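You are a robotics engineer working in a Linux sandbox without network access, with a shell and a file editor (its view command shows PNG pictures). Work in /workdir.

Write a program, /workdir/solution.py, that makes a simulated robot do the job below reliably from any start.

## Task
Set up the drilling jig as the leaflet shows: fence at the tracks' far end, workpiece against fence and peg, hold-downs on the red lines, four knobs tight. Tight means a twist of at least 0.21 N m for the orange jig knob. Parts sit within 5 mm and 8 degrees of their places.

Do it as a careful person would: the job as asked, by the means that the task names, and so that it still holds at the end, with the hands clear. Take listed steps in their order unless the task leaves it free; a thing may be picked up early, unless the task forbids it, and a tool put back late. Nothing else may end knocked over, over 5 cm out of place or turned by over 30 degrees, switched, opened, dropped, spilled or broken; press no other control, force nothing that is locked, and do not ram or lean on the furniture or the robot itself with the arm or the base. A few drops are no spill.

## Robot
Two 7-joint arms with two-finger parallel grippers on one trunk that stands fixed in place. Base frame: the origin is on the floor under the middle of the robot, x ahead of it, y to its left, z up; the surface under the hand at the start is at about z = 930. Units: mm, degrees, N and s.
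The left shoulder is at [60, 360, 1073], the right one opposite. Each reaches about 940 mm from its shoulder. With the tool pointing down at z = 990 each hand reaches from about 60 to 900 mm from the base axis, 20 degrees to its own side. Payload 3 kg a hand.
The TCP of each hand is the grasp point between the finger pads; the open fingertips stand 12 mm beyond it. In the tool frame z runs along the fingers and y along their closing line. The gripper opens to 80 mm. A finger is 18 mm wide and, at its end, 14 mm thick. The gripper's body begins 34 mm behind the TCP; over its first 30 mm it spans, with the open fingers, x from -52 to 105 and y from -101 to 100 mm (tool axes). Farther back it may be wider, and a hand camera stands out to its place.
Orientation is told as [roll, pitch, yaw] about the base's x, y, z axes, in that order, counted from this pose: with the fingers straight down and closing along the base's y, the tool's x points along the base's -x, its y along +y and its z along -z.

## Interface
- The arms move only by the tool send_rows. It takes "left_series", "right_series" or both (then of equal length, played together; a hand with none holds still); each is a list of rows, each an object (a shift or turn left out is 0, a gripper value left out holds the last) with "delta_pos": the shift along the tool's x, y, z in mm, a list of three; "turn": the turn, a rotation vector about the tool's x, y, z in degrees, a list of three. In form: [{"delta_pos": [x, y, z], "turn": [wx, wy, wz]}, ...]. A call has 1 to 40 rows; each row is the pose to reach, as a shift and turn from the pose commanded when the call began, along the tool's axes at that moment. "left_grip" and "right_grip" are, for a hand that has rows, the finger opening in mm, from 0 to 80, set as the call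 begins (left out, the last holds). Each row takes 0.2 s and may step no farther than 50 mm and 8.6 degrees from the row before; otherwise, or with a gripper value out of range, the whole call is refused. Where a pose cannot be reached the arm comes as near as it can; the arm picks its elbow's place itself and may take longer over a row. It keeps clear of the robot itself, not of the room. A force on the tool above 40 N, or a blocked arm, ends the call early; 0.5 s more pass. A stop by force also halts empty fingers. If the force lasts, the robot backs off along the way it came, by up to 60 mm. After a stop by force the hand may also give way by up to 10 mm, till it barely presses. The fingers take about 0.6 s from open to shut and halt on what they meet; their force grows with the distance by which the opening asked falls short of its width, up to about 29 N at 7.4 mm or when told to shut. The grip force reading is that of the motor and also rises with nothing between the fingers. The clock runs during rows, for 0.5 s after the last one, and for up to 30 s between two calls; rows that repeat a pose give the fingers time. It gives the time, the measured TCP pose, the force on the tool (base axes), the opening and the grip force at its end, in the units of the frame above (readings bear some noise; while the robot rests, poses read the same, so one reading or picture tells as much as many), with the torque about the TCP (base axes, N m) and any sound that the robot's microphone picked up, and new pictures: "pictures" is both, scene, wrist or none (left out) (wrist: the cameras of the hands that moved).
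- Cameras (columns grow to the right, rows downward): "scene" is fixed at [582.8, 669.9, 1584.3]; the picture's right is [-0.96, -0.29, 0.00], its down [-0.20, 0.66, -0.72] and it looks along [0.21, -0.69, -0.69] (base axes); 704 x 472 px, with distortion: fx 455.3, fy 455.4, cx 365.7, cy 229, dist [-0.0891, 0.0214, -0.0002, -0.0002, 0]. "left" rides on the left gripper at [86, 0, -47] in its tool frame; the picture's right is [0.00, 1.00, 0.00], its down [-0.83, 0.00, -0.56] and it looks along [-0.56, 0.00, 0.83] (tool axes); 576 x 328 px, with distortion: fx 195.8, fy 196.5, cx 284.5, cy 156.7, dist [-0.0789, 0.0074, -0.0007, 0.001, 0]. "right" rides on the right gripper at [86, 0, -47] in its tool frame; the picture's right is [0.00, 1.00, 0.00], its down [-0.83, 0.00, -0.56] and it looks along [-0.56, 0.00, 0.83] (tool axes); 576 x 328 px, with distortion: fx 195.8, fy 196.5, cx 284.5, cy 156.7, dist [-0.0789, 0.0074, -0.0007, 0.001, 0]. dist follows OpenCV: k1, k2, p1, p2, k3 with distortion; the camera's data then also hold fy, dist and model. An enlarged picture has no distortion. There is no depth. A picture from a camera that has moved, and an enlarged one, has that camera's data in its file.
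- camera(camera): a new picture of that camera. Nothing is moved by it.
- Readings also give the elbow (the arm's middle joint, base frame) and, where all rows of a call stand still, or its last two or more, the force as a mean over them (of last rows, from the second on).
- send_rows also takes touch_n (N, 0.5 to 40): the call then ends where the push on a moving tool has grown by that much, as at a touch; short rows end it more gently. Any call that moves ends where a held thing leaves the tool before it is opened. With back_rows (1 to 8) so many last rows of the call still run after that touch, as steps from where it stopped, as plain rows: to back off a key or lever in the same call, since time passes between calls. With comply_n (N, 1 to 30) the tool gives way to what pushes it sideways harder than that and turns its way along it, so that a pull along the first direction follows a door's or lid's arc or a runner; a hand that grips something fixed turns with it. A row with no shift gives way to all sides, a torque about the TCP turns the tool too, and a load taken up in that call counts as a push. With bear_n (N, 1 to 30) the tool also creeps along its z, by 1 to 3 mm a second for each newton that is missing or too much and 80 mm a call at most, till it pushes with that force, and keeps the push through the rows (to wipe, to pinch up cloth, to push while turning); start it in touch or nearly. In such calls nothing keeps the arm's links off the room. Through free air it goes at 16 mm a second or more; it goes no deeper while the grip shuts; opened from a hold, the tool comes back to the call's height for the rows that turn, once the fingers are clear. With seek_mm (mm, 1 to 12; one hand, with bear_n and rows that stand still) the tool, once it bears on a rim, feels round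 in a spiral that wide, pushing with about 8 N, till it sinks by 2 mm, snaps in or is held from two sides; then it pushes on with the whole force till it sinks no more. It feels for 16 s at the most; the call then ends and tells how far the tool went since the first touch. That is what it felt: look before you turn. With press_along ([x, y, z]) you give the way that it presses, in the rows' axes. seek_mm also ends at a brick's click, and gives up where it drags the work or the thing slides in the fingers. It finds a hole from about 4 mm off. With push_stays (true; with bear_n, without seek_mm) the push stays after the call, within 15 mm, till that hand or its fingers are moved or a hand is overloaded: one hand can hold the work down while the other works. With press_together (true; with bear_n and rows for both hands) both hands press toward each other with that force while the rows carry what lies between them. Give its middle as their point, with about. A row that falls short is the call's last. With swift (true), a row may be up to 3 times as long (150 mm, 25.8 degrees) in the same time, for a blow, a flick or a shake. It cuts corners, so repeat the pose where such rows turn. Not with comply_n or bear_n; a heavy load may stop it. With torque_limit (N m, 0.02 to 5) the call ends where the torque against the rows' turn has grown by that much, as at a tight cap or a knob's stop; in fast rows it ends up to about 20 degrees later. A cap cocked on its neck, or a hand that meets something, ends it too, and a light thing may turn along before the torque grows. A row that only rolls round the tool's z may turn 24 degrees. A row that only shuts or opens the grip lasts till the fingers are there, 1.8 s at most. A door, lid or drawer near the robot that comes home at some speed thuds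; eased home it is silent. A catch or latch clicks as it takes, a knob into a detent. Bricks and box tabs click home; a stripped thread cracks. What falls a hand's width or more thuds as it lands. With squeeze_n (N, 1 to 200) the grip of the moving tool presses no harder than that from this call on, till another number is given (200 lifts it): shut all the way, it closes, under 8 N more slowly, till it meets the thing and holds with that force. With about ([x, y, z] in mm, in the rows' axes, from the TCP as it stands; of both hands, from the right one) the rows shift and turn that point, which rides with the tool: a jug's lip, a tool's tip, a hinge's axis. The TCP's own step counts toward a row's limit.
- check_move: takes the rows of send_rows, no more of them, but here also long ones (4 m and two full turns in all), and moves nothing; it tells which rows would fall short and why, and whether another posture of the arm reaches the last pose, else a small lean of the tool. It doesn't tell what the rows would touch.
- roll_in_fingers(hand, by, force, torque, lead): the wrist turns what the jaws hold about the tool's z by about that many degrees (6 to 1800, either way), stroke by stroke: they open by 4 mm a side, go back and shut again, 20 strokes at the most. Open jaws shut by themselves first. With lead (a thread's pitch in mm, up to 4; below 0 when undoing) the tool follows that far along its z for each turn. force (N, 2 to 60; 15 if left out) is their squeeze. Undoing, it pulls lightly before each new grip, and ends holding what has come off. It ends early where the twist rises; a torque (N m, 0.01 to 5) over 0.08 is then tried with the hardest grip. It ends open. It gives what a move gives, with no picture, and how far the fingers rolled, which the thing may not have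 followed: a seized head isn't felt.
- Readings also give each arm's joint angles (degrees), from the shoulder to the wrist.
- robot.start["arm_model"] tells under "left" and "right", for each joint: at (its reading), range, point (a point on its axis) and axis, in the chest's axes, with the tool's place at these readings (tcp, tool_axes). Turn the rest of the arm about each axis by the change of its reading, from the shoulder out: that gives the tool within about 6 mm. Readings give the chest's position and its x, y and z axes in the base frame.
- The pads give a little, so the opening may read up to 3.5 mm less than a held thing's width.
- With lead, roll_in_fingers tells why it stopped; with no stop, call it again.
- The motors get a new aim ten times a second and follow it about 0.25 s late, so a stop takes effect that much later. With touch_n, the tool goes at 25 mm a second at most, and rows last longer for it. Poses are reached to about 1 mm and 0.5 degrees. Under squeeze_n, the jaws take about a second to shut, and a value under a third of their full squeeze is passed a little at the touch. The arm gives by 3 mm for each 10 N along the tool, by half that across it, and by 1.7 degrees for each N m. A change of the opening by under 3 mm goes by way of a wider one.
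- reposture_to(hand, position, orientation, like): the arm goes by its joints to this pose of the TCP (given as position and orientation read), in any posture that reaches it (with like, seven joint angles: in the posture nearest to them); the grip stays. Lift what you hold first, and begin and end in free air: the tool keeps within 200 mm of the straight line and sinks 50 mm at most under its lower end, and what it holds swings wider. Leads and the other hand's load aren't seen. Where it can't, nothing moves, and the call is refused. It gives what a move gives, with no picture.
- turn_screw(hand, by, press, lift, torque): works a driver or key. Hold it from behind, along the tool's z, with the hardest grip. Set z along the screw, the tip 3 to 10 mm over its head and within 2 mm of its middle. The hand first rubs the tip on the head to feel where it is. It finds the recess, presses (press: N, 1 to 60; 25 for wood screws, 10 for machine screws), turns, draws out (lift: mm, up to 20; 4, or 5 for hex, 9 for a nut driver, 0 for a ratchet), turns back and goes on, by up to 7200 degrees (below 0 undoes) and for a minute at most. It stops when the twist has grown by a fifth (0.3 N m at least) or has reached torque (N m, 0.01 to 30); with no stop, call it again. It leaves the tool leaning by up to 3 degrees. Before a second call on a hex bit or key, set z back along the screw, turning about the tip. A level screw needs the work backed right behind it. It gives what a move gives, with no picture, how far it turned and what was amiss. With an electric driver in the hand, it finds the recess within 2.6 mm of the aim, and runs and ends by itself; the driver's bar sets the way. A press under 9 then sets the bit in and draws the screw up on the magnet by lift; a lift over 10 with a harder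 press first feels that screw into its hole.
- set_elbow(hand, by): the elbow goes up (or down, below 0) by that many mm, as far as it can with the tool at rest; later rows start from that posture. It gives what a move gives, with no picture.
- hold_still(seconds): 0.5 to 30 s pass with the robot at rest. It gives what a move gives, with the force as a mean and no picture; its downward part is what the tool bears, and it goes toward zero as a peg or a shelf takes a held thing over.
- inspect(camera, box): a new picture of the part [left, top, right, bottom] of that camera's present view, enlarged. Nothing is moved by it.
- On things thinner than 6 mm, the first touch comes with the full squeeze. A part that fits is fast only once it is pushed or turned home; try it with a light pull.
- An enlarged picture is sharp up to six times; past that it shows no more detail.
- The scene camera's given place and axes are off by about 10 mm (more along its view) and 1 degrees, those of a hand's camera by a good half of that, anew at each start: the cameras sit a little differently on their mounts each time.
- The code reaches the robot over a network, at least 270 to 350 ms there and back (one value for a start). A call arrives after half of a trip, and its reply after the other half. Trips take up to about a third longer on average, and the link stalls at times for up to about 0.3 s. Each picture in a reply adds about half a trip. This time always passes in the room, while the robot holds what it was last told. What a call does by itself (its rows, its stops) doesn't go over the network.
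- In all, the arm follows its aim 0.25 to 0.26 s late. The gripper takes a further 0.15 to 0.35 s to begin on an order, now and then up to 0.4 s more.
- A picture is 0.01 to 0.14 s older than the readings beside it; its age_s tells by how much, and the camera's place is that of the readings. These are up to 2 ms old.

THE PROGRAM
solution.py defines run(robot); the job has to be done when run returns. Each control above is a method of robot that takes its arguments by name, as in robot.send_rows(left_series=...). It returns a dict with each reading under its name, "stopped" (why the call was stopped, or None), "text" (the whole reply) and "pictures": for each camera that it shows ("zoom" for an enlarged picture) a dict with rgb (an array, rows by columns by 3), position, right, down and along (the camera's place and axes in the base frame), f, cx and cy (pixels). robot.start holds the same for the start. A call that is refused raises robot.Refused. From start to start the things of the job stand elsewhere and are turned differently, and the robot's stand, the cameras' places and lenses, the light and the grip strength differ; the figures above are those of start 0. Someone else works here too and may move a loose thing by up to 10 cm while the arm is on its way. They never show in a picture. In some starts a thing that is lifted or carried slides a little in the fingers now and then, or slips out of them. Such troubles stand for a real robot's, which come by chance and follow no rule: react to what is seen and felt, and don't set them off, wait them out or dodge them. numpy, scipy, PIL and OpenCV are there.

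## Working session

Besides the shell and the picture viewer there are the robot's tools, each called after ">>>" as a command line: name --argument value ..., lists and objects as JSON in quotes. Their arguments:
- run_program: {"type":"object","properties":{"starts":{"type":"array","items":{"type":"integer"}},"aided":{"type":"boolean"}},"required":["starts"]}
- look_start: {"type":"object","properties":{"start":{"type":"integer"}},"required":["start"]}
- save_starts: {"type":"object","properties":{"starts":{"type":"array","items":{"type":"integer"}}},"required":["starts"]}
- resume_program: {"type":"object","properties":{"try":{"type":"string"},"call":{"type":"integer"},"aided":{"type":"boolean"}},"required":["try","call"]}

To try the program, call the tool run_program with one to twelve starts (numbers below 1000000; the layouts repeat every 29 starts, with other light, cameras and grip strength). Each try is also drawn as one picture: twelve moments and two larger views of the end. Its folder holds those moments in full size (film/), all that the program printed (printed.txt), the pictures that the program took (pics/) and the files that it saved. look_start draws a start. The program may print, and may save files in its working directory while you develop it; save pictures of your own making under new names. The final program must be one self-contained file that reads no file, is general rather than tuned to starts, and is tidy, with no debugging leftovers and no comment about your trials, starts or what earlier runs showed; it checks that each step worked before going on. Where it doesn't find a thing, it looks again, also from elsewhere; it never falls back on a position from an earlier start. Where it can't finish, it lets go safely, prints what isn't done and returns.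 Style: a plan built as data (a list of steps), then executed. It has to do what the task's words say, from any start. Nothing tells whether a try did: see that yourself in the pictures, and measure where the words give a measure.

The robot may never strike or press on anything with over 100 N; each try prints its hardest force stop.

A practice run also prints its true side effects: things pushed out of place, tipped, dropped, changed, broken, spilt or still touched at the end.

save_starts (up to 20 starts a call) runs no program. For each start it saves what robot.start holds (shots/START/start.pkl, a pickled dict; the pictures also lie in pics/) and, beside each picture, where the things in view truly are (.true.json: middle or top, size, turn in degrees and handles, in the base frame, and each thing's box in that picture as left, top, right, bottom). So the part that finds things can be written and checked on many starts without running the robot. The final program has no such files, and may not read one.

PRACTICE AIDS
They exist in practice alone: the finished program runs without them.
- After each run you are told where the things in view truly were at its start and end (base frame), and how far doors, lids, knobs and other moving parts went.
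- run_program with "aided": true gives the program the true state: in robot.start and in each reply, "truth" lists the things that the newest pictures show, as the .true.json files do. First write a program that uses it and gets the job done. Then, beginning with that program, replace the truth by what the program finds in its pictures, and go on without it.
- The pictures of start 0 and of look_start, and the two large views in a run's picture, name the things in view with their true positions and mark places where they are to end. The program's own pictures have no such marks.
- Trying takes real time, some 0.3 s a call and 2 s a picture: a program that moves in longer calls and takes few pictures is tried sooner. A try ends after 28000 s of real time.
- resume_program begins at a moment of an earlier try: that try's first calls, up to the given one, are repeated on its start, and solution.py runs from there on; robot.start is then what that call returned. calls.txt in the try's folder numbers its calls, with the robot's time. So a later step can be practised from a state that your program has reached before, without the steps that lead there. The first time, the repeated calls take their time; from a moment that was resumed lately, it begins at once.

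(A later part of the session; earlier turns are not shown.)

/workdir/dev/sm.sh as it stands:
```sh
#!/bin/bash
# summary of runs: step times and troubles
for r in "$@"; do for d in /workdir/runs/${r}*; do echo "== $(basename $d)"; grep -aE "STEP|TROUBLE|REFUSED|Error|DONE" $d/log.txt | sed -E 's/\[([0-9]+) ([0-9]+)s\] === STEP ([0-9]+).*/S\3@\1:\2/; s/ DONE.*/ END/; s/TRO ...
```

```bash
cd /workdir && dev/sm.sh 024 && python3 dev/fin.py runs/024_start* 2>&1 | tail -30; cat dev/fin.py
```

```text
== 024_start102
S0@95:139 S1@95:139 S2@158:266 [169 287s] ! the bolt is no longer where it lay S3@217:387 S4@257:474 S5@257:474 S6@257:474 S7@322:573 S8@411:774 S9@512:994 S10@512:994 S11@552:1065 S12@592:1143 S13@656:1258 S14@717:1388 [736 1437s] ! the hold slipped out of the fingers S15@839:1668 S16@912:1828 [1035 2095s] END 
== 024_start103
S0@90:126 S1@90:126 [176 263s] ! the peg does not go down into its place S2@210:320 S3@250:404 S4@297:496 S5@319:537 S6@319:537 S7@353:596 S8@471:836 S9@546:1004 S10@567:1037 S11@606:1108 S12@663:1236 S13@733:1370 S14@786:1476 [831 1592s] ! there is no hold that can be taken S15@895:1710 S16@984:1902 [1090 2126s] END 
== 024_start104
S0@90:138 S1@90:138 [105 174s] ! the peg slipped out of the fingers S2@138:232 S3@178:315 S4@218:404 S5@218:404 S6@218:404 S7@255:469 S8@342:678 S9@417:861 S10@417:861 S11@459:938 S12@508:1043 S13@557:1139 [574 1182s] ! the hold slipped out of the fingers [576 1184s] ! the right hand did not get there: stopped in row 1 : the held thing left the tool S14@626:1280 S15@658:1342 S16@732:1512 [836 1745s] END 
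== 024_start105
S0@90:129 S1@90:129 S2@117:185 S3@161:279 S4@203:366 S5@203:366 S6@203:366 S7@239:427 S8@327:635 S9@416:849 S10@416:849 S11@454:922 S12@495:1014 S13@546:1109 S14@596:1218 S15@628:1281 S16@735:1509 [816 1687s] END 
== 024_start107
S0@89:126 S1@109:168 S2@135:221 S3@174:295 S4@217:381 S5@217:381 S6@217:381 S7@255:452 S8@324:605 S9@411:805 S10@411:805 S11@451:876 S12@491:958 S13@552:1058 S14@584:1120 S15@612:1168 S16@685:1329 [762 1503s] END 
== 024_start108
S0@91:140 S1@91:140 S2@118:195 S3@156:275 [172 306s] ! the bolt slipped out of the fingers [214 368s] ! it is not in the track S4@286:522 S5@286:522 S6@286:522 S7@332:598 S8@418:796 S9@513:1011 S10@513:1011 S11@552:1081 S12@603:1185 S13@669:1308 S14@724:1425 S15@753:1482 S16@826:1647 [959 1930s] ! the knob does not stay in its place [1012 2027s] ! the table is not where it was [1033 2063s] ! it is not where it was put [1087 2190s] ! the knob does not come up [1121 2246s] ! the knob does not come up [1141 2279s] ! the knob does not come up [1171 2348s] ! the knob does not come up [1195 2406s] ! the knob does not come up [1232 2486s] ! the knob does not come up [1260 2560s] ! the knob does not come up [1260 2560s] ! left clamp knob failed 10 times [1260 2560s] END 
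== 024_start109
S0@95:138 S1@95:138 S2@121:196 S3@160:274 S4@203:367 S5@227:412 S6@227:412 [250 452s] ! the fence slipped out of the fingers S7@290:520 S8@407:778 S9@477:947 S10@498:980 S11@538:1054 S12@577:1137 S13@644:1271 [748 1482s] ! the hold does not go down into its place S14@783:1550 S15@813:1608 S16@899:1805 [1001 2037s] END 
== 024_start114
S0@89:129 S1@109:170 S2@135:222 S3@179:316 S4@223:411 S5@247:456 S6@247:456 S7@287:530 S8@372:722 S9@479:960 S10@501:995 [580 1154s] ! the bolt does not slide to its place S11@596:1184 [613 1230s] ! the bolt has slid too far in the fingers S12@697:1419 S13@759:1533 S14@810:1634 [881 1793s] ! it sits off its place S15@909:1842 S16@982:2006 [1077 2222s] END 
== 024_start93
S0@91:133 S1@91:133 S2@119:194 S3@159:282 S4@200:377 S5@200:377 S6@200:377 S7@234:439 S8@324:643 S9@426:876 S10@426:876 S11@466:958 [473 972s] ! there is no bolt that can be taken S12@586:1219 S13@648:1336 S14@681:1400 S15@714:1467 S16@784:1623 [882 1829s] END 
== 024_start94
S0@93:129 S1@93:129 S2@121:185 S3@168:280 S4@206:357 S5@206:357 S6@206:357 S7@240:416 S8@328:610 S9@425:822 S10@425:822 S11@465:892 S12@505:971 S13@568:1083 S14@621:1179 S15@653:1237 S16@724:1393 [826 1615s] END 
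== 024_start98
S0@93:142 S1@93:142 S2@132:216 S3@174:296 S4@221:387 S5@221:387 S6@221:387 S7@257:447 S8@356:679 S9@451:887 S10@451:887 S11@492:970 S12@545:1076 S13@605:1180 [626 1236s] ! something is in the way of the right hand S14@687:1363 S15@718:1422 S16@796:1596 [922 1855s] END 
== 024_start99
S0@88:121 S1@88:121 [174 257s] ! the peg does not go down into its place S2@207:315 S3@250:394 S4@293:483 S5@293:483 S6@293:483 S7@331:550 S8@416:743 S9@532:995 S10@532:995 S11@573:1065 S12@615:1140 S13@671:1240 [678 1255s] ! no hand gets at it S14@777:1489 S15@832:1606 S16@911:1773 [1052 2063s] END 
"""final places relative to the table, from the last truths of aided runs"""
import sys,glob,pickle,os,numpy as np
NM={'stop peg':'P','walnut jig fence':'F','cherry workpiece':'W','hold-down arm':'H','track bolt':'B','orange jig knob':'K','drill table':'T'}
GO={'P':[(48,73.3)],'F':[(85.5,0)],'W':[(32.5,.3)],'H':[(20,91.1),(20,-91.1)],'K':[(85.5,100),(85.5,-100),(20,100),(20,-100)]}
for d in sorted(sum((glob.glob(f'/workdir/runs/{a}*') for a in sys.argv[1:]),[])):
    f=open(d+'/replies.pkl','rb'); T=[]
    while True:
        try: c=pickle.load(f)
        except EOFError: break
        if isinstance(c[2],dict) and 'truth' in c[2]: t=c[2]['truth']; T.append(t['things'] if isinstance(t,dict) else t)
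    tab=[t for ts in T for t in ts if t['name']=='drill table']; t0,tab=tab[0],tab[-1]
    a=np.radians(tab['yaw']+90); Rm=np.array([[np.cos(a),np.sin(a)],[-np.sin(a),np.cos(a)]]); out=[]
    for k,gs in GO.items():
        for g in gs:
            best=None
            for ts in T[-60:]:
                for t in ts:
                    if NM.get(t['name'])==k:
                        e=Rm@(np.array(t['centre'][:2])-tab['centre'][:2])-g
                        if np.linalg.norm(e)<20: best=(e,t)
            out.append(k+('-' if best is None else f"({best[0][0]:.0f},{best[0][1]:.0f}"+(f" {(best[1]['yaw']-tab['yaw']+45)%90-45:.0f}°" if k in 'FWH' else f" z{best[1]['centre'][2]:.0f}")+')'))
    print(os.path.basename(d),'T',np.subtract(tab['centre'],t0['centre'])[:2],tab['yaw']+90,' '.join(out).replace('-0,','0,').replace(',-0 ',',0 ').replace(' z1021',''))
```

```bash
cd /workdir && sed -n 25,320p src/c_vision.py
```

```text
    def __init__(self, picture, hand):
        self.hand, self.tool, self.gripper = hand, hand.at, gripper_shape(hand.gap)
        self.focal, self.centre = picture['f'], np.array([picture['cx'], picture['cy']]) - .5
        self.size = np.array(picture['rgb'].shape[1::-1])
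        self.light = picture['rgb'].astype(np.float32) + 12
        self.colour = np.log(self.light) @ OPPONENTS
        self.maps = {}

    @property
    def camera(self):
        return self.tool @ self.hand.mount

    def project(self, points):
        """Pixels of points, and the mm that a pixel spans there."""
        seen = apply(inverse(self.camera), points)
        scale = np.maximum(seen[..., 2], 1) / self.focal
        return seen[..., :2] / scale[..., None] + self.centre, scale

    def rays(self, pixels):
        flat = (pixels - self.centre) / self.focal
        return np.c_[flat, np.ones(len(flat))] @ self.camera[:3, :3].T

    def on_level(self, pixels, z):
        rays, eye = self.rays(pixels), place_of(self.camera)
        return eye + rays * ((z - eye[2]) / np.minimum(rays[:, 2], -1e-3))[:, None]

    def shows(self, pixels):
        return ((pixels > 2) & (pixels < self.size - 3)).all(-1)

    def tone(self, name):
        """How much each pixel looks like that material, from 0 to 1."""
        if name not in self.maps:
            start, end, width = HUES[name]
            hue = cv2.GaussianBlur(self.colour, None, .8)[..., 1:] - self.hand.cast - np.float32(start)
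            run = np.float32(end) - np.float32(start)
            off = hue - np.clip(hue @ run / (run @ run), 0, 1)[..., None] * run
            self.maps[name] = 1 / (1 + (dot(off, off) / width ** 2) ** 2)
        return self.maps[name]

    def ridges(self, reduce):
        """Edge strength from 0 to 1 for eight directions, in the picture shrunk by reduce."""
        if reduce not in self.maps:
            small = cv2.resize(self.colour * STRESS, None, fx=1 / reduce, fy=1 / reduce, interpolation=cv2.INTER_AREA)
            small = cv2.GaussianBlur(small, None, .6)
            dx, dy = (cv2.Scharr(small, -1, *order) / 32 for order in ((1, 0), (0, 1)))
            xx, xy, yy = dot(dx, dx), dot(dx, dy), dot(dy, dy)
            strength = (xx + yy) / (xx + yy + .04 ** 2)
            layers = []
            for angle in np.arange(8) * np.pi / 8:
                c, s = np.cos(angle), np.sin(angle)
                share = (c * c * xx + 2 * c * s * xy + s * s * yy) / (xx + yy + 1e-9)
                layers.append(cv2.dilate((share ** 3 * strength).astype(np.float32), np.ones((3, 3))))
            self.maps[reduce] = np.array(layers)
        return self.maps[reduce]

    def outline(self, shape, pose, others=()):
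        """The shape's visible edges: points, pixels, outward normals, mm a pixel, tone on the contour."""
        eye = place_of(self.camera)
        local = place_of(inverse(pose) @ self.camera)
        point, along, first, second = np.moveaxis(shape.edges, 1, 0)
        faces = np.array([dot(first, local - point) > 0, dot(second, local - point) > 0])
        contour = faces[0] != faces[1]
        keep = np.flatnonzero(contour | (faces[0] & ~shape.smooth))
        keep = keep[~shape.crossed(local, point[keep], -999, -.3)]
        points = apply(pose, point[keep])
        pixels, scale = self.project(points)
        seen = self.shows(pixels)
        for other, where in [(self.gripper, self.tool), *others]:
            back = inverse(where)
            seen &= ~other.crossed(apply(back, eye[None])[0], apply(back, points), -999, -.8)
        keep, points, pixels, scale = keep[seen], points[seen], pixels[seen], scale[seen]
        ahead, aside = (self.project(points + .05 * v[keep] @ pose[:3, :3].T)[0] - pixels
                        for v in (along, second if shape is TABLE else first + second))
        normals = unit(ahead)[:, ::-1] * (1, -1)
        normals *= np.where(dot(normals, aside) < 0, -1, 1)[:, None]
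        free = shape is TABLE or contour[keep] & ~shape.crossed(local, point[keep], .3, 999)
        length = np.minimum(np.linalg.norm(ahead, axis=1) * scale / .05, 1)
        weight = length * np.where(free, 1, .5)
        return Outline(points, pixels, normals, scale, shape.tones[keep] * free, weight, seen.sum() / max(len(seen), 1))

    def tone_step(self, tones, inner, outer):
        """How much more of their tone the inner pixels have than the outer; 1 where there is no tone."""
        step = np.ones(inner.shape[:-1], np.float32)
        for k in set(tones) - {0}:
            image, rows = self.tone(TONES[k]), tones == k
            step[rows] = np.clip(sample(image, inner[rows]) - sample(image, outer[rows]), 0, 1)
        return step

    def match(self, outline, reach):
        """For each edge point the picture's edge within reach mm: its plane, the miss in mm, its worth."""
        half = np.maximum(reach / outline.scale, 2.5)
        steps = np.linspace(-1.3, 1.3, 53)
        across = outline.normals[:, None]
        line = outline.pixels[:, None] + across * (half[:, None] * steps)[..., None]
        stride = half * (steps[1] - steps[0])
        tangent = across[..., ::-1] * (1, -1) * np.maximum(.5 / outline.scale, 1)[:, None, None]
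        profile = sum(sample(self.light, line + k * tangent) for k in (-1, -.5, 0, .5, 1))
        profile = (profile / profile.mean(1, keepdims=True)) @ OPPONENTS * STRESS
        blur = max(1.0, .8 / np.median(stride))
        slope = np.linalg.norm(gaussian_filter1d(profile, blur, axis=1, order=1), axis=2) * blur * 2.5
        apart = across * np.maximum(.7 / outline.scale, 1.5)[:, None, None]
        step = self.tone_step(outline.tones, line - apart, line + apart)
        merit = slope * (.15 + step) * np.exp(-.5 * (steps / .8) ** 2)
        peak = np.zeros(slope.shape, bool)
        peak[:, 1:-1] = (slope[:, 1:-1] >= slope[:, 2:]) & (slope[:, 1:-1] > slope[:, :-2])
        rows, best = np.arange(len(half)), np.clip((merit * peak).argmax(1), 1, len(steps) - 2)
        left, top, right = (slope[rows, best + k] for k in (-1, 0, 1))
        fine = np.clip((left - right) / np.minimum(2 * (left - 2 * top + right), -1e-9), -1, 1)
        found = line[rows, best] + outline.normals * (fine * stride)[:, None]
        planes = unit(np.cross(self.rays(found), self.rays(found + tangent[:, 0])))
        worth = top ** 2 / (top ** 2 + .08 ** 2) * (.3 + .7 * step[rows, best]) * peak[rows, best]
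        return planes, dot(planes, outline.points - place_of(self.camera)), worth


@dataclass
class Outline:
    points: np.ndarray
    pixels: np.ndarray
    normals: np.ndarray
    scale: np.ndarray
    tones: np.ndarray
    weight: np.ndarray
    share: float    # how much of it is neither hidden by other things nor out of the picture


def pulls(view, shape, pose, reach, others):
    """One view's edges as linear equations on a shift and turn of the shape, and how well it fits."""
    outline = view.outline(shape, pose, others)
    if len(outline.points) < 8:
        return np.zeros((0, 3)), np.zeros((0, 3)), np.zeros(0), np.zeros(0), np.zeros(2)
    planes, miss, worth = view.match(outline, reach)
    blur = np.hypot(.12, .4 * outline.scale)
    weight = outline.weight * worth / (1 + (miss / np.maximum(reach / 2.5, blur)) ** 2) ** 2
    weight *= 25 / max(outline.weight.sum(), 25) / np.hypot(blur, reach / 6) ** 2
    agree = outline.weight * worth * np.exp(-.5 * (miss / (2.2 * blur)) ** 2)
    return outline.points, planes, miss, weight, np.array([agree.sum(), outline.weight.sum()])


def slopes(points, planes, frame):
    """How the misses grow as the points shift and turn in a frame's axes."""
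    turned = np.radians(np.cross(points - place_of(frame), planes))
    return np.c_[planes @ frame[:3, :3], turned @ frame[:3, :3]]


def moved(frame, step):
    return frame @ shift(step[:3]) @ turn(step[3:])


def fit(views, shape, pose, spread, reaches, others=(), frame=None):
    """Fit a shape's pose to the views; gives the pose and its score from 0 to 1.

    spread holds how far it is likely to be off, along and about the axes of frame.
    """
    frame = shift(apply(pose, shape.corners).mean(0)) if frame is None else frame
    held, total, stiffness = inverse(frame) @ pose, np.zeros(6), np.diag(1 / np.square(spread))
    for reach in reaches:
        normal, pull, score = stiffness.copy(), stiffness @ total, np.array([0, 1e-9])
        for view in views:
            points, planes, miss, weight, agree = pulls(view, shape, frame @ held, reach, others)
            rows = slopes(points, planes, frame)
            normal += rows.T @ (rows * weight[:, None])
            pull += rows.T @ (miss * weight)
            score += agree
        step = -np.linalg.solve(normal, pull)
        frame, total = moved(frame, step), total + step
    return frame @ held, score[0] / score[1]


def search(view, shape, poses, offsets, step, others=()):
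    """Try each pose at each offset; gives (score, pose) for each pose's best offset, best first."""
    scale = view.project(place_of(poses[0])[None])[1][0]
    reduce = max(1, round(step / scale * .8) / 2)
    ridges, results = view.ridges(reduce), []
    for pose in poses:
        outline = view.outline(shape, pose, others)
        if len(outline.points) < 12:
            continue
        some = slice(None, None, len(outline.points) // 70 + 1)
        pixels = view.project(outline.points[some, None] + offsets)[0]
        normals, weight = outline.normals[some, None], outline.weight[some]
        layer = np.round(heading(normals) / 22.5).astype(int) % 8
        u, v = np.moveaxis(np.clip((pixels + .5) / reduce, 0, np.array(ridges.shape[:0:-1]) - 1).astype(int), 2, 0)
        apart = normals * max(step, 2) / scale
        tone = view.tone_step(outline.tones[some], pixels - apart, pixels + apart)
        scores = weight @ (ridges[layer, v, u] * (.3 + .7 * tone) * view.shows(pixels)) / (weight.sum() + 3)
        results.append((scores.max(), shift(offsets[scores.argmax()]) @ pose))
    return sorted(results, key=lambda result: -result[0])


def calibrate_roughly(views, table):
    """Shift the table and one camera's mount so that the places where its views show the table agree."""
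    rows, misses = [], []
    for view in views:
        _, pose = search(view, TABLE, [table], grid(span(27, 3), span(27, 3), span(18, 6)), 3)[0]
        pose, _ = fit([view], TABLE, pose, (10, 10, 10, 1, 1, 2), (6, 4, 3, 2, 1.2))
        rows.append(np.c_[X, Y, -view.camera[:3, :3]])
        misses.append(place_of(pose) - place_of(table))
    step = np.linalg.lstsq(np.concatenate(rows), np.concatenate(misses), rcond=None)[0]
    views[0].hand.mount = views[0].hand.mount @ shift(step[2:])
    return shift(*step[:2], 0) @ table


def calibrate(views, table, reaches):
    """Fit the level table's pose and the mounts of the cameras that saw it; gives the pose and the views' scores."""
    hands = list(dict.fromkeys(view.hand for view in views))
    spread = np.r_[50, 50, .02, .02, .02, 5, np.tile([10, 10, 15, .7, .7, .7], len(hands))]
    stiffness, total = np.diag(1 / spread ** 2), np.zeros(len(spread))
    for reach in reaches:
        normal, pull, scores = stiffness.copy(), stiffness @ total, []
        for view in views:
            points, planes, miss, weight, agree = pulls(view, TABLE, table, reach, ())
            rows, k = np.zeros((len(miss), len(spread))), 6 + 6 * hands.index(view.hand)
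            rows[:, :6], rows[:, k:k + 6] = slopes(points, planes, table), -slopes(points, planes, view.camera)
            normal += rows.T @ (rows * 4 * weight[:, None])
            pull += rows.T @ (miss * 4 * weight)
            scores.append(agree[0] / max(agree[1], 1))
        step = -np.linalg.solve(normal, pull)
        table, total = moved(table, step[:6]), total + step
        for k, hand in enumerate(hands, 1):
            hand.mount = moved(hand.mount, step[6 * k:6 * k + 6])
    return table, scores


def locate(kind, views, centre, radius, ground, others):
    """The best-fitting pose of a part that lies within radius of centre, and its score."""
    shape, step = KINDS[kind].shape, max(2.0, radius / 7)
    levels = ground.levels(centre, radius + 15)
    sight = centre - place_of(views[0].camera)

    def rest_on(pose, level):
        """The pose moved along the line of sight till it rests on the level."""
        return shift(sight / sight[2] * (level - apply(pose, shape.corners)[:, 2].min())) @ pose

    def best_of(rests, tries, apart):
        poses = [shift(centre) @ turn(Z * yaw) @ rest @ shift(-shape.middle) for rest, yaws in rests for yaw in yaws]
        poses, starts = [rest_on(pose, np.mean(levels)) for pose in poses], []
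        for _, pose in search(views[0], shape, poses, grid(span(radius, step), span(radius, step), [0]), step, others):
            if len(starts) < tries and all(distance(pose, other)[1] > apart for other in starts):
                starts.append(pose)
        fits = [lay(kind, views, rest_on(pose, level), step, ground, others) for pose in starts for level in levels]
        return max(fits, key=lambda result: result[1], default=(None, 0))

    pose, score = best_of(KINDS[kind].rests, 5, 22)
    if FOUND / 3 < score < SURE and len(views) == 1:
        leaning, odds = best_of(KINDS[kind].leanings, 12, 15)
        if odds > max(score, FOUND) + .07:
            return leaning, odds
    return pose, score


def coloured(view, kind, pose):
    """Whether the upper side of a part at that pose has its colour, from 0 to 1."""
    shape = KINDS[kind].shape
    inside = apply(pose, np.concatenate([.6 * block + .4 * block.mean(0) for block in shape.blocks]))
    upper = inside[inside[:, 2] >= (inside[:, 2].min() + inside[:, 2].max()) / 2]
    return min(sample(view.tone(KINDS[kind].tone), view.project(upper)[0]).mean() / .1, 1)


def lay(kind, views, pose, slack, ground, others):
    """Fit a lying part; it is let lean only if that fits clearly better, and it must rest on something."""
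    shape, reaches = KINDS[kind].shape, np.geomspace(2 * slack, .7, 6)
    flat = fit(views, shape, pose, RESTING, reaches, others)
    free = fit(views, shape, flat[0], LEANING, np.r_[reaches, .7], others)
    shown = min(views[0].outline(shape, flat[0], others).share / .7, 1) * coloured(views[0], kind, flat[0])
    rated = [(pose, score * shown - doubt - .15 * (abs(ground.gap(shape, pose)) > 3.5))
             for (pose, score), doubt in ((flat, 0), (free, KINDS[kind].doubt))]
    return max(rated, key=lambda result: result[1])


def blobs(view, kind, hidden, ground):
    """Middles of the patches of a kind's colour that the known shapes don't explain, largest first."""
    shape, eye = KINDS[kind].shape, place_of(view.camera)
    mask = (view.tone(KINDS[kind].tone) > .5).astype(np.uint8)
    for other, pose in hidden:
        for block in other.blocks:
            pixels = np.clip(view.project(apply(pose, block))[0], -5000, 5000)
            hull = cv2.convexHull(pixels.round().astype(np.int32))
            cv2.fillConvexPoly(mask, hull, 0)
            cv2.polylines(mask, [hull], True, 0, 4)
    mask = cv2.morphologyEx(mask, cv2.MORPH_OPEN, np.ones((2, 2), np.uint8))
    mask = cv2.morphologyEx(mask, cv2.MORPH_CLOSE, np.ones((5, 5), np.uint8))
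    places, side = [], np.prod(np.sort(np.ptp(shape.corners, axis=0))[:2])
    for left, top, width, height, area in sorted(cv2.connectedComponentsWithStats(mask)[2][1:], key=lambda s: -s[4]):
        place = ground.hit(eye, view.rays(np.array([[left + width / 2, top + height / 2]]) - .5)[0], 10)
        if place is not None and .15 < area * view.project(place[None])[1][0] ** 2 / side < 25:
            places.append(place)
    return places
```

```bash
cd /workdir && cat src/d_room.py src/e_hand.py
```

```text
# ---------------------------------------------------------------- room for the hand

def skin(block, step):
    """Points on the faces of a box."""
    low, high = block.min(0), block.max(0)
    points = grid(*(np.linspace(a, b, int(np.ceil((b - a) / step)) + 1) for a, b in zip(low, high)))
    return points[((points == low) | (points == high)).any(1)]


FINGERS = np.concatenate([skin(block, 8) for block in gripper_shape(0).blocks[1:]])
FINGER_SIDES = np.repeat([1, -1], len(FINGERS) // 2)
BODY = np.concatenate([skin(np.array(box, float), step) for box, step in (
    ([(-28, -101, -94), (28, 101, -34)], 15), ([(-52, -17, -82), (-30, 17, -46)], 17),
    ([(30, -16, -71), (97, 16, -39)], 17), ([(97, -16, -75), (111, 16, -56)], 17),
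    ([(-45, -45, -207), (45, 45, -100)], 30))])


def finger_points(tools, gaps):
    return apply(tools, FINGERS) + (np.multiply.outer(gaps, FINGER_SIDES) / 2)[..., None] * tools[..., None, :3, 1]


def board_shape():
    """The parts board with its two holders, in the table's frame."""
    shape = Shape().block(rectangle(-150, 210, -375, 375), BENCH, BOARD)
    shape.block(rectangle(70, 110, 275, 315), BOARD, BOARD + 14)
    return shape.block(rectangle(50, 170, -218, -201), BOARD, BOARD + 21)


def bounds(table):
    """Where the hand must not go: the leaflet behind the board and the bench's ends."""
    ends = Shape().block(rectangle(-300, 400, 625, 900), BENCH, 250).block(rectangle(-300, 400, -900, -625), BENCH, 250)
    leaflet = Shape().block(rectangle(0, 200, -380, 400), 0, 330)
    return [(ends, table), (leaflet, table @ shift(238, 0, BENCH) @ turn(20 * Y))]


def on_bench(point):
    return point[0] < 232 and abs(point[1]) < 615


class Ground:
    """The height of everything on the bench, in cells of 1 mm of the base frame."""
    CORNER, SIZE = np.array([300, -760]), np.array([880, 1520])

    def __init__(self, base, pieces):
        self.heights = {0: np.broadcast_to(base, self.SIZE).astype(np.float32, order='C')}
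        for shape, pose in pieces:
            for block, planes in zip(shape.blocks, shape.planes):
                self.add(self.cells(apply(pose, block)), planes[:, :3] @ pose[:3, :3].T, planes[:, 3], place_of(pose))

    def cells(self, points):
        return np.clip(np.rint(points[..., :2] - self.CORNER).astype(int), 0, self.SIZE - 1)

    def add(self, cells, normals, limits, origin):
        (x0, y0), (x1, y1) = cells.min(0), cells.max(0) + 1
        x, y = np.ogrid[x0:x1, y0:y1]
        top, bottom = np.inf, -np.inf
        for nx, ny, nz, limit in np.unique(np.c_[normals, limits + normals @ origin], axis=0):
            z = (limit - nx * (x + self.CORNER[0]) - ny * (y + self.CORNER[1])) / (nz if abs(nz) > 1e-6 else 1e-6)
            top, bottom = (np.minimum(top, z), bottom) if nz >= -1e-6 else (top, np.maximum(bottom, z))
        patch = self.heights[0][x0:x1, y0:y1]
        np.maximum(patch, top, out=patch, where=top >= bottom)

    def grown(self, reach):
        """The highest ground within reach mm of each cell; for a negative reach the lowest."""
        if reach not in self.heights:
            kernel = cv2.getStructuringElement(cv2.MORPH_RECT if reach % 2 == 0 else cv2.MORPH_CROSS, (3, 3))
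            spread = cv2.dilate if reach > 0 else cv2.erode
            self.heights[reach] = spread(self.grown(reach - np.sign(reach)), kernel)
        return self.heights[reach]

    def above(self, points, reach=0):
        """How high points are over the ground within reach mm of them."""
        cells = self.cells(points)
        return points[..., 2] - self.grown(reach)[cells[..., 0], cells[..., 1]]

    def levels(self, centre, radius):
        """The heights of the larger flat surfaces round a place."""
        near = centre + grid(span(radius, 3), span(radius, 3), [0])
        heights, counts = np.unique((near[:, 2] - self.above(near)).round(1), return_counts=True)
        return heights[counts >= min(.08 * len(near), counts.max())][:3]

    def gap(self, shape, pose):
        """How far a shape floats over the ground or, below 0, is sunk into it."""
        points = apply(pose, shape.edges[:, 0])
        return max(self.above(points, 3).min(), 0) + min(self.above(points, -3).min(), 0)

    def hit(self, eye, ray, height):
        """Where a ray from the eye first comes within that height of the ground."""
        points = eye + np.outer(np.arange(30, 700, 2), unit(ray))
        low = self.above(points, -2) < height
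        return points[low.argmax()] if low.any() else None

    def crowding(self, tools, gaps):
        """What open-fingered tool poses cost for lack of room; infinite where the hand would touch."""
        costs = np.full(len(tools), np.inf)
        rough = np.flatnonzero(self.above(apply(tools, np.r_[FINGERS[::12], BODY[::12]])).min(-1) > 0)
        for rows in np.array_split(rough, len(rough) // 400 + 1):
            fingers, body = finger_points(tools[rows], gaps[rows]), apply(tools[rows], BODY)
            fits, roomy = ((self.above(fingers, side).min(-1) > low) & (self.above(body, side + 3).min(-1) > low + 3)
                           for side, low in ((2, 1), (7, 2.2)))
            costs[rows] = np.where(roomy, 0, np.where(fits, 4, np.inf))
        return costs


# ---------------------------------------------------------------- moving

DOWN = np.diag([-1., 1, -1, 1])     # the tool with its fingers straight down, closing along the base's y
WIDE_OPEN = 80
FULL_REACH = 711                    # from the shoulder to the wrist, short of a straight elbow
UPPER_ARM, FOREARM = 327, 393
CRANK = np.radians(12.1)            # the forearm's axis points so far under the line from elbow to wrist
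CEILING = 1135                      # the hand stays under what hangs over the bench


def tool_pose(settings):
    """The tool's pose from its place, its twist about the vertical and its lean toward x and y."""
    x, y, z, twist, lean_x, lean_y = settings
    return shift(x, y, z) @ turn((lean_y, -lean_x, 0)) @ turn(twist * Z) @ DOWN


def between(a, b, mm, degrees):
    """Even steps from pose a to pose b, without a."""
    step = difference(a, b)
    count = int(max(distance(a, b) / (mm, degrees))) + 1
    return [moved(a, step * (k + 1) / count) for k in range(count)]


class Hand:
    """One arm with its gripper and camera. aim is the pose last commanded, at the one last read."""

    def __init__(self, robot, name, side):
        self.robot, self.name, self.side = robot, name, side
        self.shoulder = np.array([60, 360 * side, 1073])
        self.rest = tool_pose((400, 420 * side, 1120, 0, 0, 0))
        self.lens = {key: robot.start['pictures'][name][key] for key in ('f', 'cx', 'cy', 'dist')}
        self.mount, self.cast = MOUNT, np.float32([.1, .12])
        self.load = self.held = None        # the thing in the fingers, and its pose in the tool's frame
        self.source = None                  # the tool's pose when it took that thing
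        self.read(robot.start)
        self.aim = self.at

    def read(self, reply):
        position, angles, self.gap, self.force, self.moment, self.elbow = (
            np.array(reply[f'{self.name}_{key}'], float)[()]
            for key in ('position', 'orientation', 'finger_gap', 'force', 'moment', 'elbow'))
        self.at = shift(position) @ turn(Rotation.from_euler('xyz', angles, degrees=True).as_rotvec(degrees=True)) @ DOWN

    @property
    def parked(self):
        return distance(self.aim, self.rest)[0] < 30

    def posture(self, tools):
        """For tool poses, with the elbow up: the wrist's place from the shoulder and its roll, bend and spin."""
        axis = tools[..., :3, 2]
        wrist = arm = place_of(tools) - 207 * axis - self.shoulder
        for _ in range(2):
            reach, aside = np.linalg.norm(wrist, axis=-1, keepdims=True), unit(np.cross(Z, wrist))
            dip = np.arccos(np.clip((reach ** 2 + FOREARM ** 2 - UPPER_ARM ** 2) / (2 * FOREARM * reach), -1, 1)) + CRANK
            forearm = np.cos(dip) * unit(wrist) + np.sin(dip) * np.cross(aside, unit(wrist))
            out = unit(forearm - dot(forearm, axis)[..., None] * axis)
            wrist = arm - 88 * out
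        roll, bend, spin = np.degrees([np.arctan2(dot(axis, aside), dot(axis, np.cross(aside, forearm))),
                                       np.arccos(np.clip(dot(forearm, axis), -1, 1)),
                                       np.arctan2(-dot(out, tools[..., :3, 1]), -dot(out, tools[..., :3, 0]))])
        return wrist, roll, bend, wrap(spin + 45 * self.side)

    def settings(self, tool):
        """The reverse of tool_pose, with the twist that the wrist can take."""
        wrist, _, _, spin = self.posture(tool)
        near = heading(wrist) - 45 * self.side + spin
        twist = np.degrees(np.arctan2(-tool[1, 0] - tool[0, 1], tool[1, 1] - tool[0, 0]))
        return np.r_[place_of(tool), near + wrap(twist - near), unit(tool[:2, 2]) * lean_of(tool)]

    def strain(self, tools):
        """What tool poses cost the arm; infinite where it can't take them, or would meet the other, parked one."""
        costs, down = np.full(tools.shape[:-2], np.inf), tools[..., 2, 2] < -.4
        tools = tools[down]
        wrist, roll, bend, spin = self.posture(tools)
        reach, other = np.linalg.norm(wrist, axis=-1), place_of(self.rest)[:2] * (1, -1)
        apart = np.linalg.norm(np.array([place_of(tools), wrist + self.shoulder])[..., :2] - other, axis=-1).min(0)
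        able = (reach <= FULL_REACH) & (bend > 22) & (abs(roll) < 110) & (abs(spin) < 153 - .15 * abs(roll)) & (apart > 290)
        costs[down] = np.where(able, (lean_of(tools) / 20) ** 2 + (roll / 40) ** 2 + (35 / np.maximum(bend, 1)) ** 4
                               + (spin / 130) ** 4 + np.maximum(reach - 700, 0) / 5, np.inf)
        return costs

    def costs(self, ground, tools, gaps):
        """Strain and crowding together."""
        costs = self.strain(tools)
        able = np.isfinite(costs)
        able[able] = ground.above(self.posture(tools[able])[0] + self.shoulder, 14) > 68
        costs[~able] = np.inf
        costs[able] += ground.crowding(tools[able], np.broadcast_to(gaps, able.shape)[able])
        return costs

    def within_reach(self, tool):
        """The pose drawn toward the shoulder as far as needed."""
        for _ in range(4):
            wrist = self.posture(tool)[0]
            tool = shift(-unit(wrist * (1, 1, 0)) * max(np.linalg.norm(wrist) - FULL_REACH - 1, 0)) @ tool
        return tool

    def sweep(self, a, b, mm, degrees):
        """Reachable poses from settings a to settings b, without a."""
        count = int(max(np.linalg.norm((b - a).reshape(2, 3), axis=1) / (mm, degrees))) + 1
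        return [self.within_reach(tool_pose(settings)) for settings in np.linspace(a, b, count + 1)[1:]]

    def rows(self, poses):
        """The poses as steps from the aim, with turns that run on past half a circle."""
        rows, turned = [], np.zeros(3)
        for pose in poses:
            step, vector = difference(self.aim, pose).reshape(2, 3)
            turned = min(vector, vector - 360 * unit(vector), key=lambda option: np.linalg.norm(option - turned))
            rows.append(dict(delta_pos=step.tolist(), turn=turned.tolist()))
        return {f'{self.name}_series': rows}

    def can_follow(self, poses):
        """Ask the robot whether the arm gets through these poses."""
        try:
            return 'fall short' not in self.robot.check_move(**self.rows(poses[::-len(poses) // 40][::-1]))['text']
        except self.robot.Refused:
            return True

    def can_visit(self, *poses):
        stops = [self.settings(pose) for pose in (self.aim, *poses)]
        return self.can_follow([pose for a, b in zip(stops, stops[1:]) for pose in self.sweep(a, b, 100, 25)])

    def follow(self, poses, gap=None, **options):
        """Send the poses as rows; True if a touch or a torque ended the move."""
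        if gap is not None:
            options[f'{self.name}_grip'] = float(min(gap, WIDE_OPEN))
        for first in range(0, len(poses), 40):
            reply = self.robot.send_rows(**self.rows(poses[first:first + 40]), **options)
            self.read(reply)
            stop, last = reply['stopped'], poses[first:first + 40][-1]
            missed = (distance(last, self.at) > (15, 6)).any()
            self.aim = self.at if stop or missed or 'out of reach' in reply['text'] else last
            if self.load and self.gap < 3:
                raise Trouble(f'the {self.load.kind} slipped out of the fingers')
            if stop and 'asked' in stop:
                return True
            if stop or missed:
                raise Trouble(f'the {self.name} hand did not get there: {stop or "out of reach"}')
        return False

    def slide(self, goal, mm=20, **options):
        """Go straight, at mm a row."""
        return self.follow(between(self.aim, goal, mm, 8), **options)

    def settle(self, goal, tolerance=.7):
        """Take up what the joints' friction leaves of a move."""
        points = apply(self.held, self.load.shape.corners) if self.load else grid((-15, 15), (-15, 15), [0])
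        for _ in range(3):
            if np.linalg.norm(apply(self.at, points) - apply(goal, points), axis=1).max() < tolerance:
                break
            if np.linalg.norm(self.force) > 10:
                raise Trouble(f'something is in the way of the {self.name} hand')
            self.follow(between(self.aim, moved(self.aim, .7 * difference(self.at, goal)), 2, 1))
        self.aim = self.at

    def raise_elbow(self):
        """The elbow drifts sideways with each move, which costs the wrist its range."""
        aside = unit(np.cross(Z, self.posture(self.at)[0]))
        if abs((self.elbow - self.shoulder) @ aside) > 55:
            self.read(self.robot.set_elbow(hand=self.name, by=200))
            self.aim = self.at

    def swing(self, ground, goal):
        """Rise, and go by the joints to high over a pose. That undoes a wound-up wrist or shoulder."""
        near = np.linspace(place_of(self.aim), place_of(goal), 8)[:, None] + grid(span(120, 10), span(120, 10), [0])
        height = min((near[..., 2] - ground.above(near)).max(), CEILING - 90) + 130
        start = self.settings(self.aim)
        with contextlib.suppress(Trouble):
            self.follow(self.sweep(start, np.maximum(start, np.r_[start[:2], height, start[3:]]), 20, 8))
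        over = self.within_reach(shift(max(height - goal[2, 3], 0) * Z) @ goal)
        wrist, roll, bend, spin = self.posture(over)
        self.read(self.robot.reposture_to(
            hand=self.name, position=place_of(over).tolist(),
            orientation=Rotation.from_matrix((over @ DOWN)[:3, :3]).as_euler('xyz', degrees=True).tolist(),
            like=np.r_[-self.side * heading(wrist), 0, 0, 110, -self.side * roll, bend, self.side * spin - 45].tolist()))
        self.aim = self.at

    def set_fingers(self, gap):
        self.follow([self.aim], gap)

    def headroom(self, ground, tools, *gaps):
        """How high the hand and its load are over the ground near them."""
        points = [apply(tools, BODY), *(finger_points(tools, np.full(len(tools), gap)) for gap in gaps)]
        if self.load:
            points.append(apply(tools @ self.held, self.load.shape.edges[::2, 0]))
        return ground.above(np.concatenate(points, 1), 12).min(1)

    def route(self, ground, goal, gap):
        """Up, across as low as is safe, and down; gives the way up and the rest."""
        start, end = self.settings(self.aim), self.settings(goal)
        way = np.array([self.aim, *self.sweep(start, end, 35, 7.5)])
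        for _ in range(2):
            need = maximum_filter1d(way[:, 2, 3] + 12 - self.headroom(ground, way, self.gap, gap), 3)
            need = np.minimum(np.maximum.accumulate(need), np.maximum.accumulate(need[::-1])[::-1])
            lifts = np.maximum(np.minimum(need, CEILING) - way[:, 2, 3], 0)
            way = np.array([self.within_reach(shift(lift * Z) @ tool) for lift, tool in zip(lifts, way)])
        across = [pose for a, b in zip(way, way[1:]) for pose in between(a, b, 48, 8.4)]
        up, down = self.sweep(start, self.settings(way[0]), 18, 8), self.sweep(self.settings(way[-1]), end, 18, 8)
        return up, up[-1:] + across + across[-1:] * (len(down) > 1) + down

    def travel(self, ground, goal, gap=None):
        """Go to a pose over whatever lies between, by the joints if the arm can't follow the plain way."""
        for detour in (goal, tool_pose(self.settings(self.aim) * (1, 1, 1, 0, 0, 0)), goal, None):
            up, rest = self.route(ground, goal, self.gap if gap is None else gap)
            if self.can_follow(up + rest):
                break
            if detour is None:
                raise Trouble(f'the {self.name} hand cannot get there')
            with contextlib.suppress(self.robot.Refused):
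                self.swing(ground, detour)
        if gap is not None and abs(gap - self.gap) > 3 and up[-1][2, 3] > self.aim[2, 3] + 3:
            self.follow(up)
            up = []
        self.follow(up + rest, gap)
        self.raise_elbow()

    def look(self, point=None, size=None):
        """The camera's whole picture, or size mm of it round a point."""
        whole = np.array([576, 328])
        box = np.r_[0, 0, whole]
        if point is not None:
            seen = apply(inverse(self.at @ self.mount), point[None])[0]
            flat = seen[:2] / max(seen[2], 20)
            square = min(flat @ flat, 3)
            bent = flat * (1 + self.lens['dist'][0] * square + self.lens['dist'][1] * square ** 2)
            half = np.clip(size * self.lens['f'] / max(seen[2], 20) * np.hypot(1, flat[1]) / whole[1], .17, 1) * whole / 2
            centre = np.clip(self.lens['f'] * bent + (self.lens['cx'], self.lens['cy']), half, whole - half)
            box = np.r_[centre - half, centre + half]
        return View(self.robot.inspect(camera=self.name, box=box.round().astype(int).tolist())['pictures']['zoom'], self)
```

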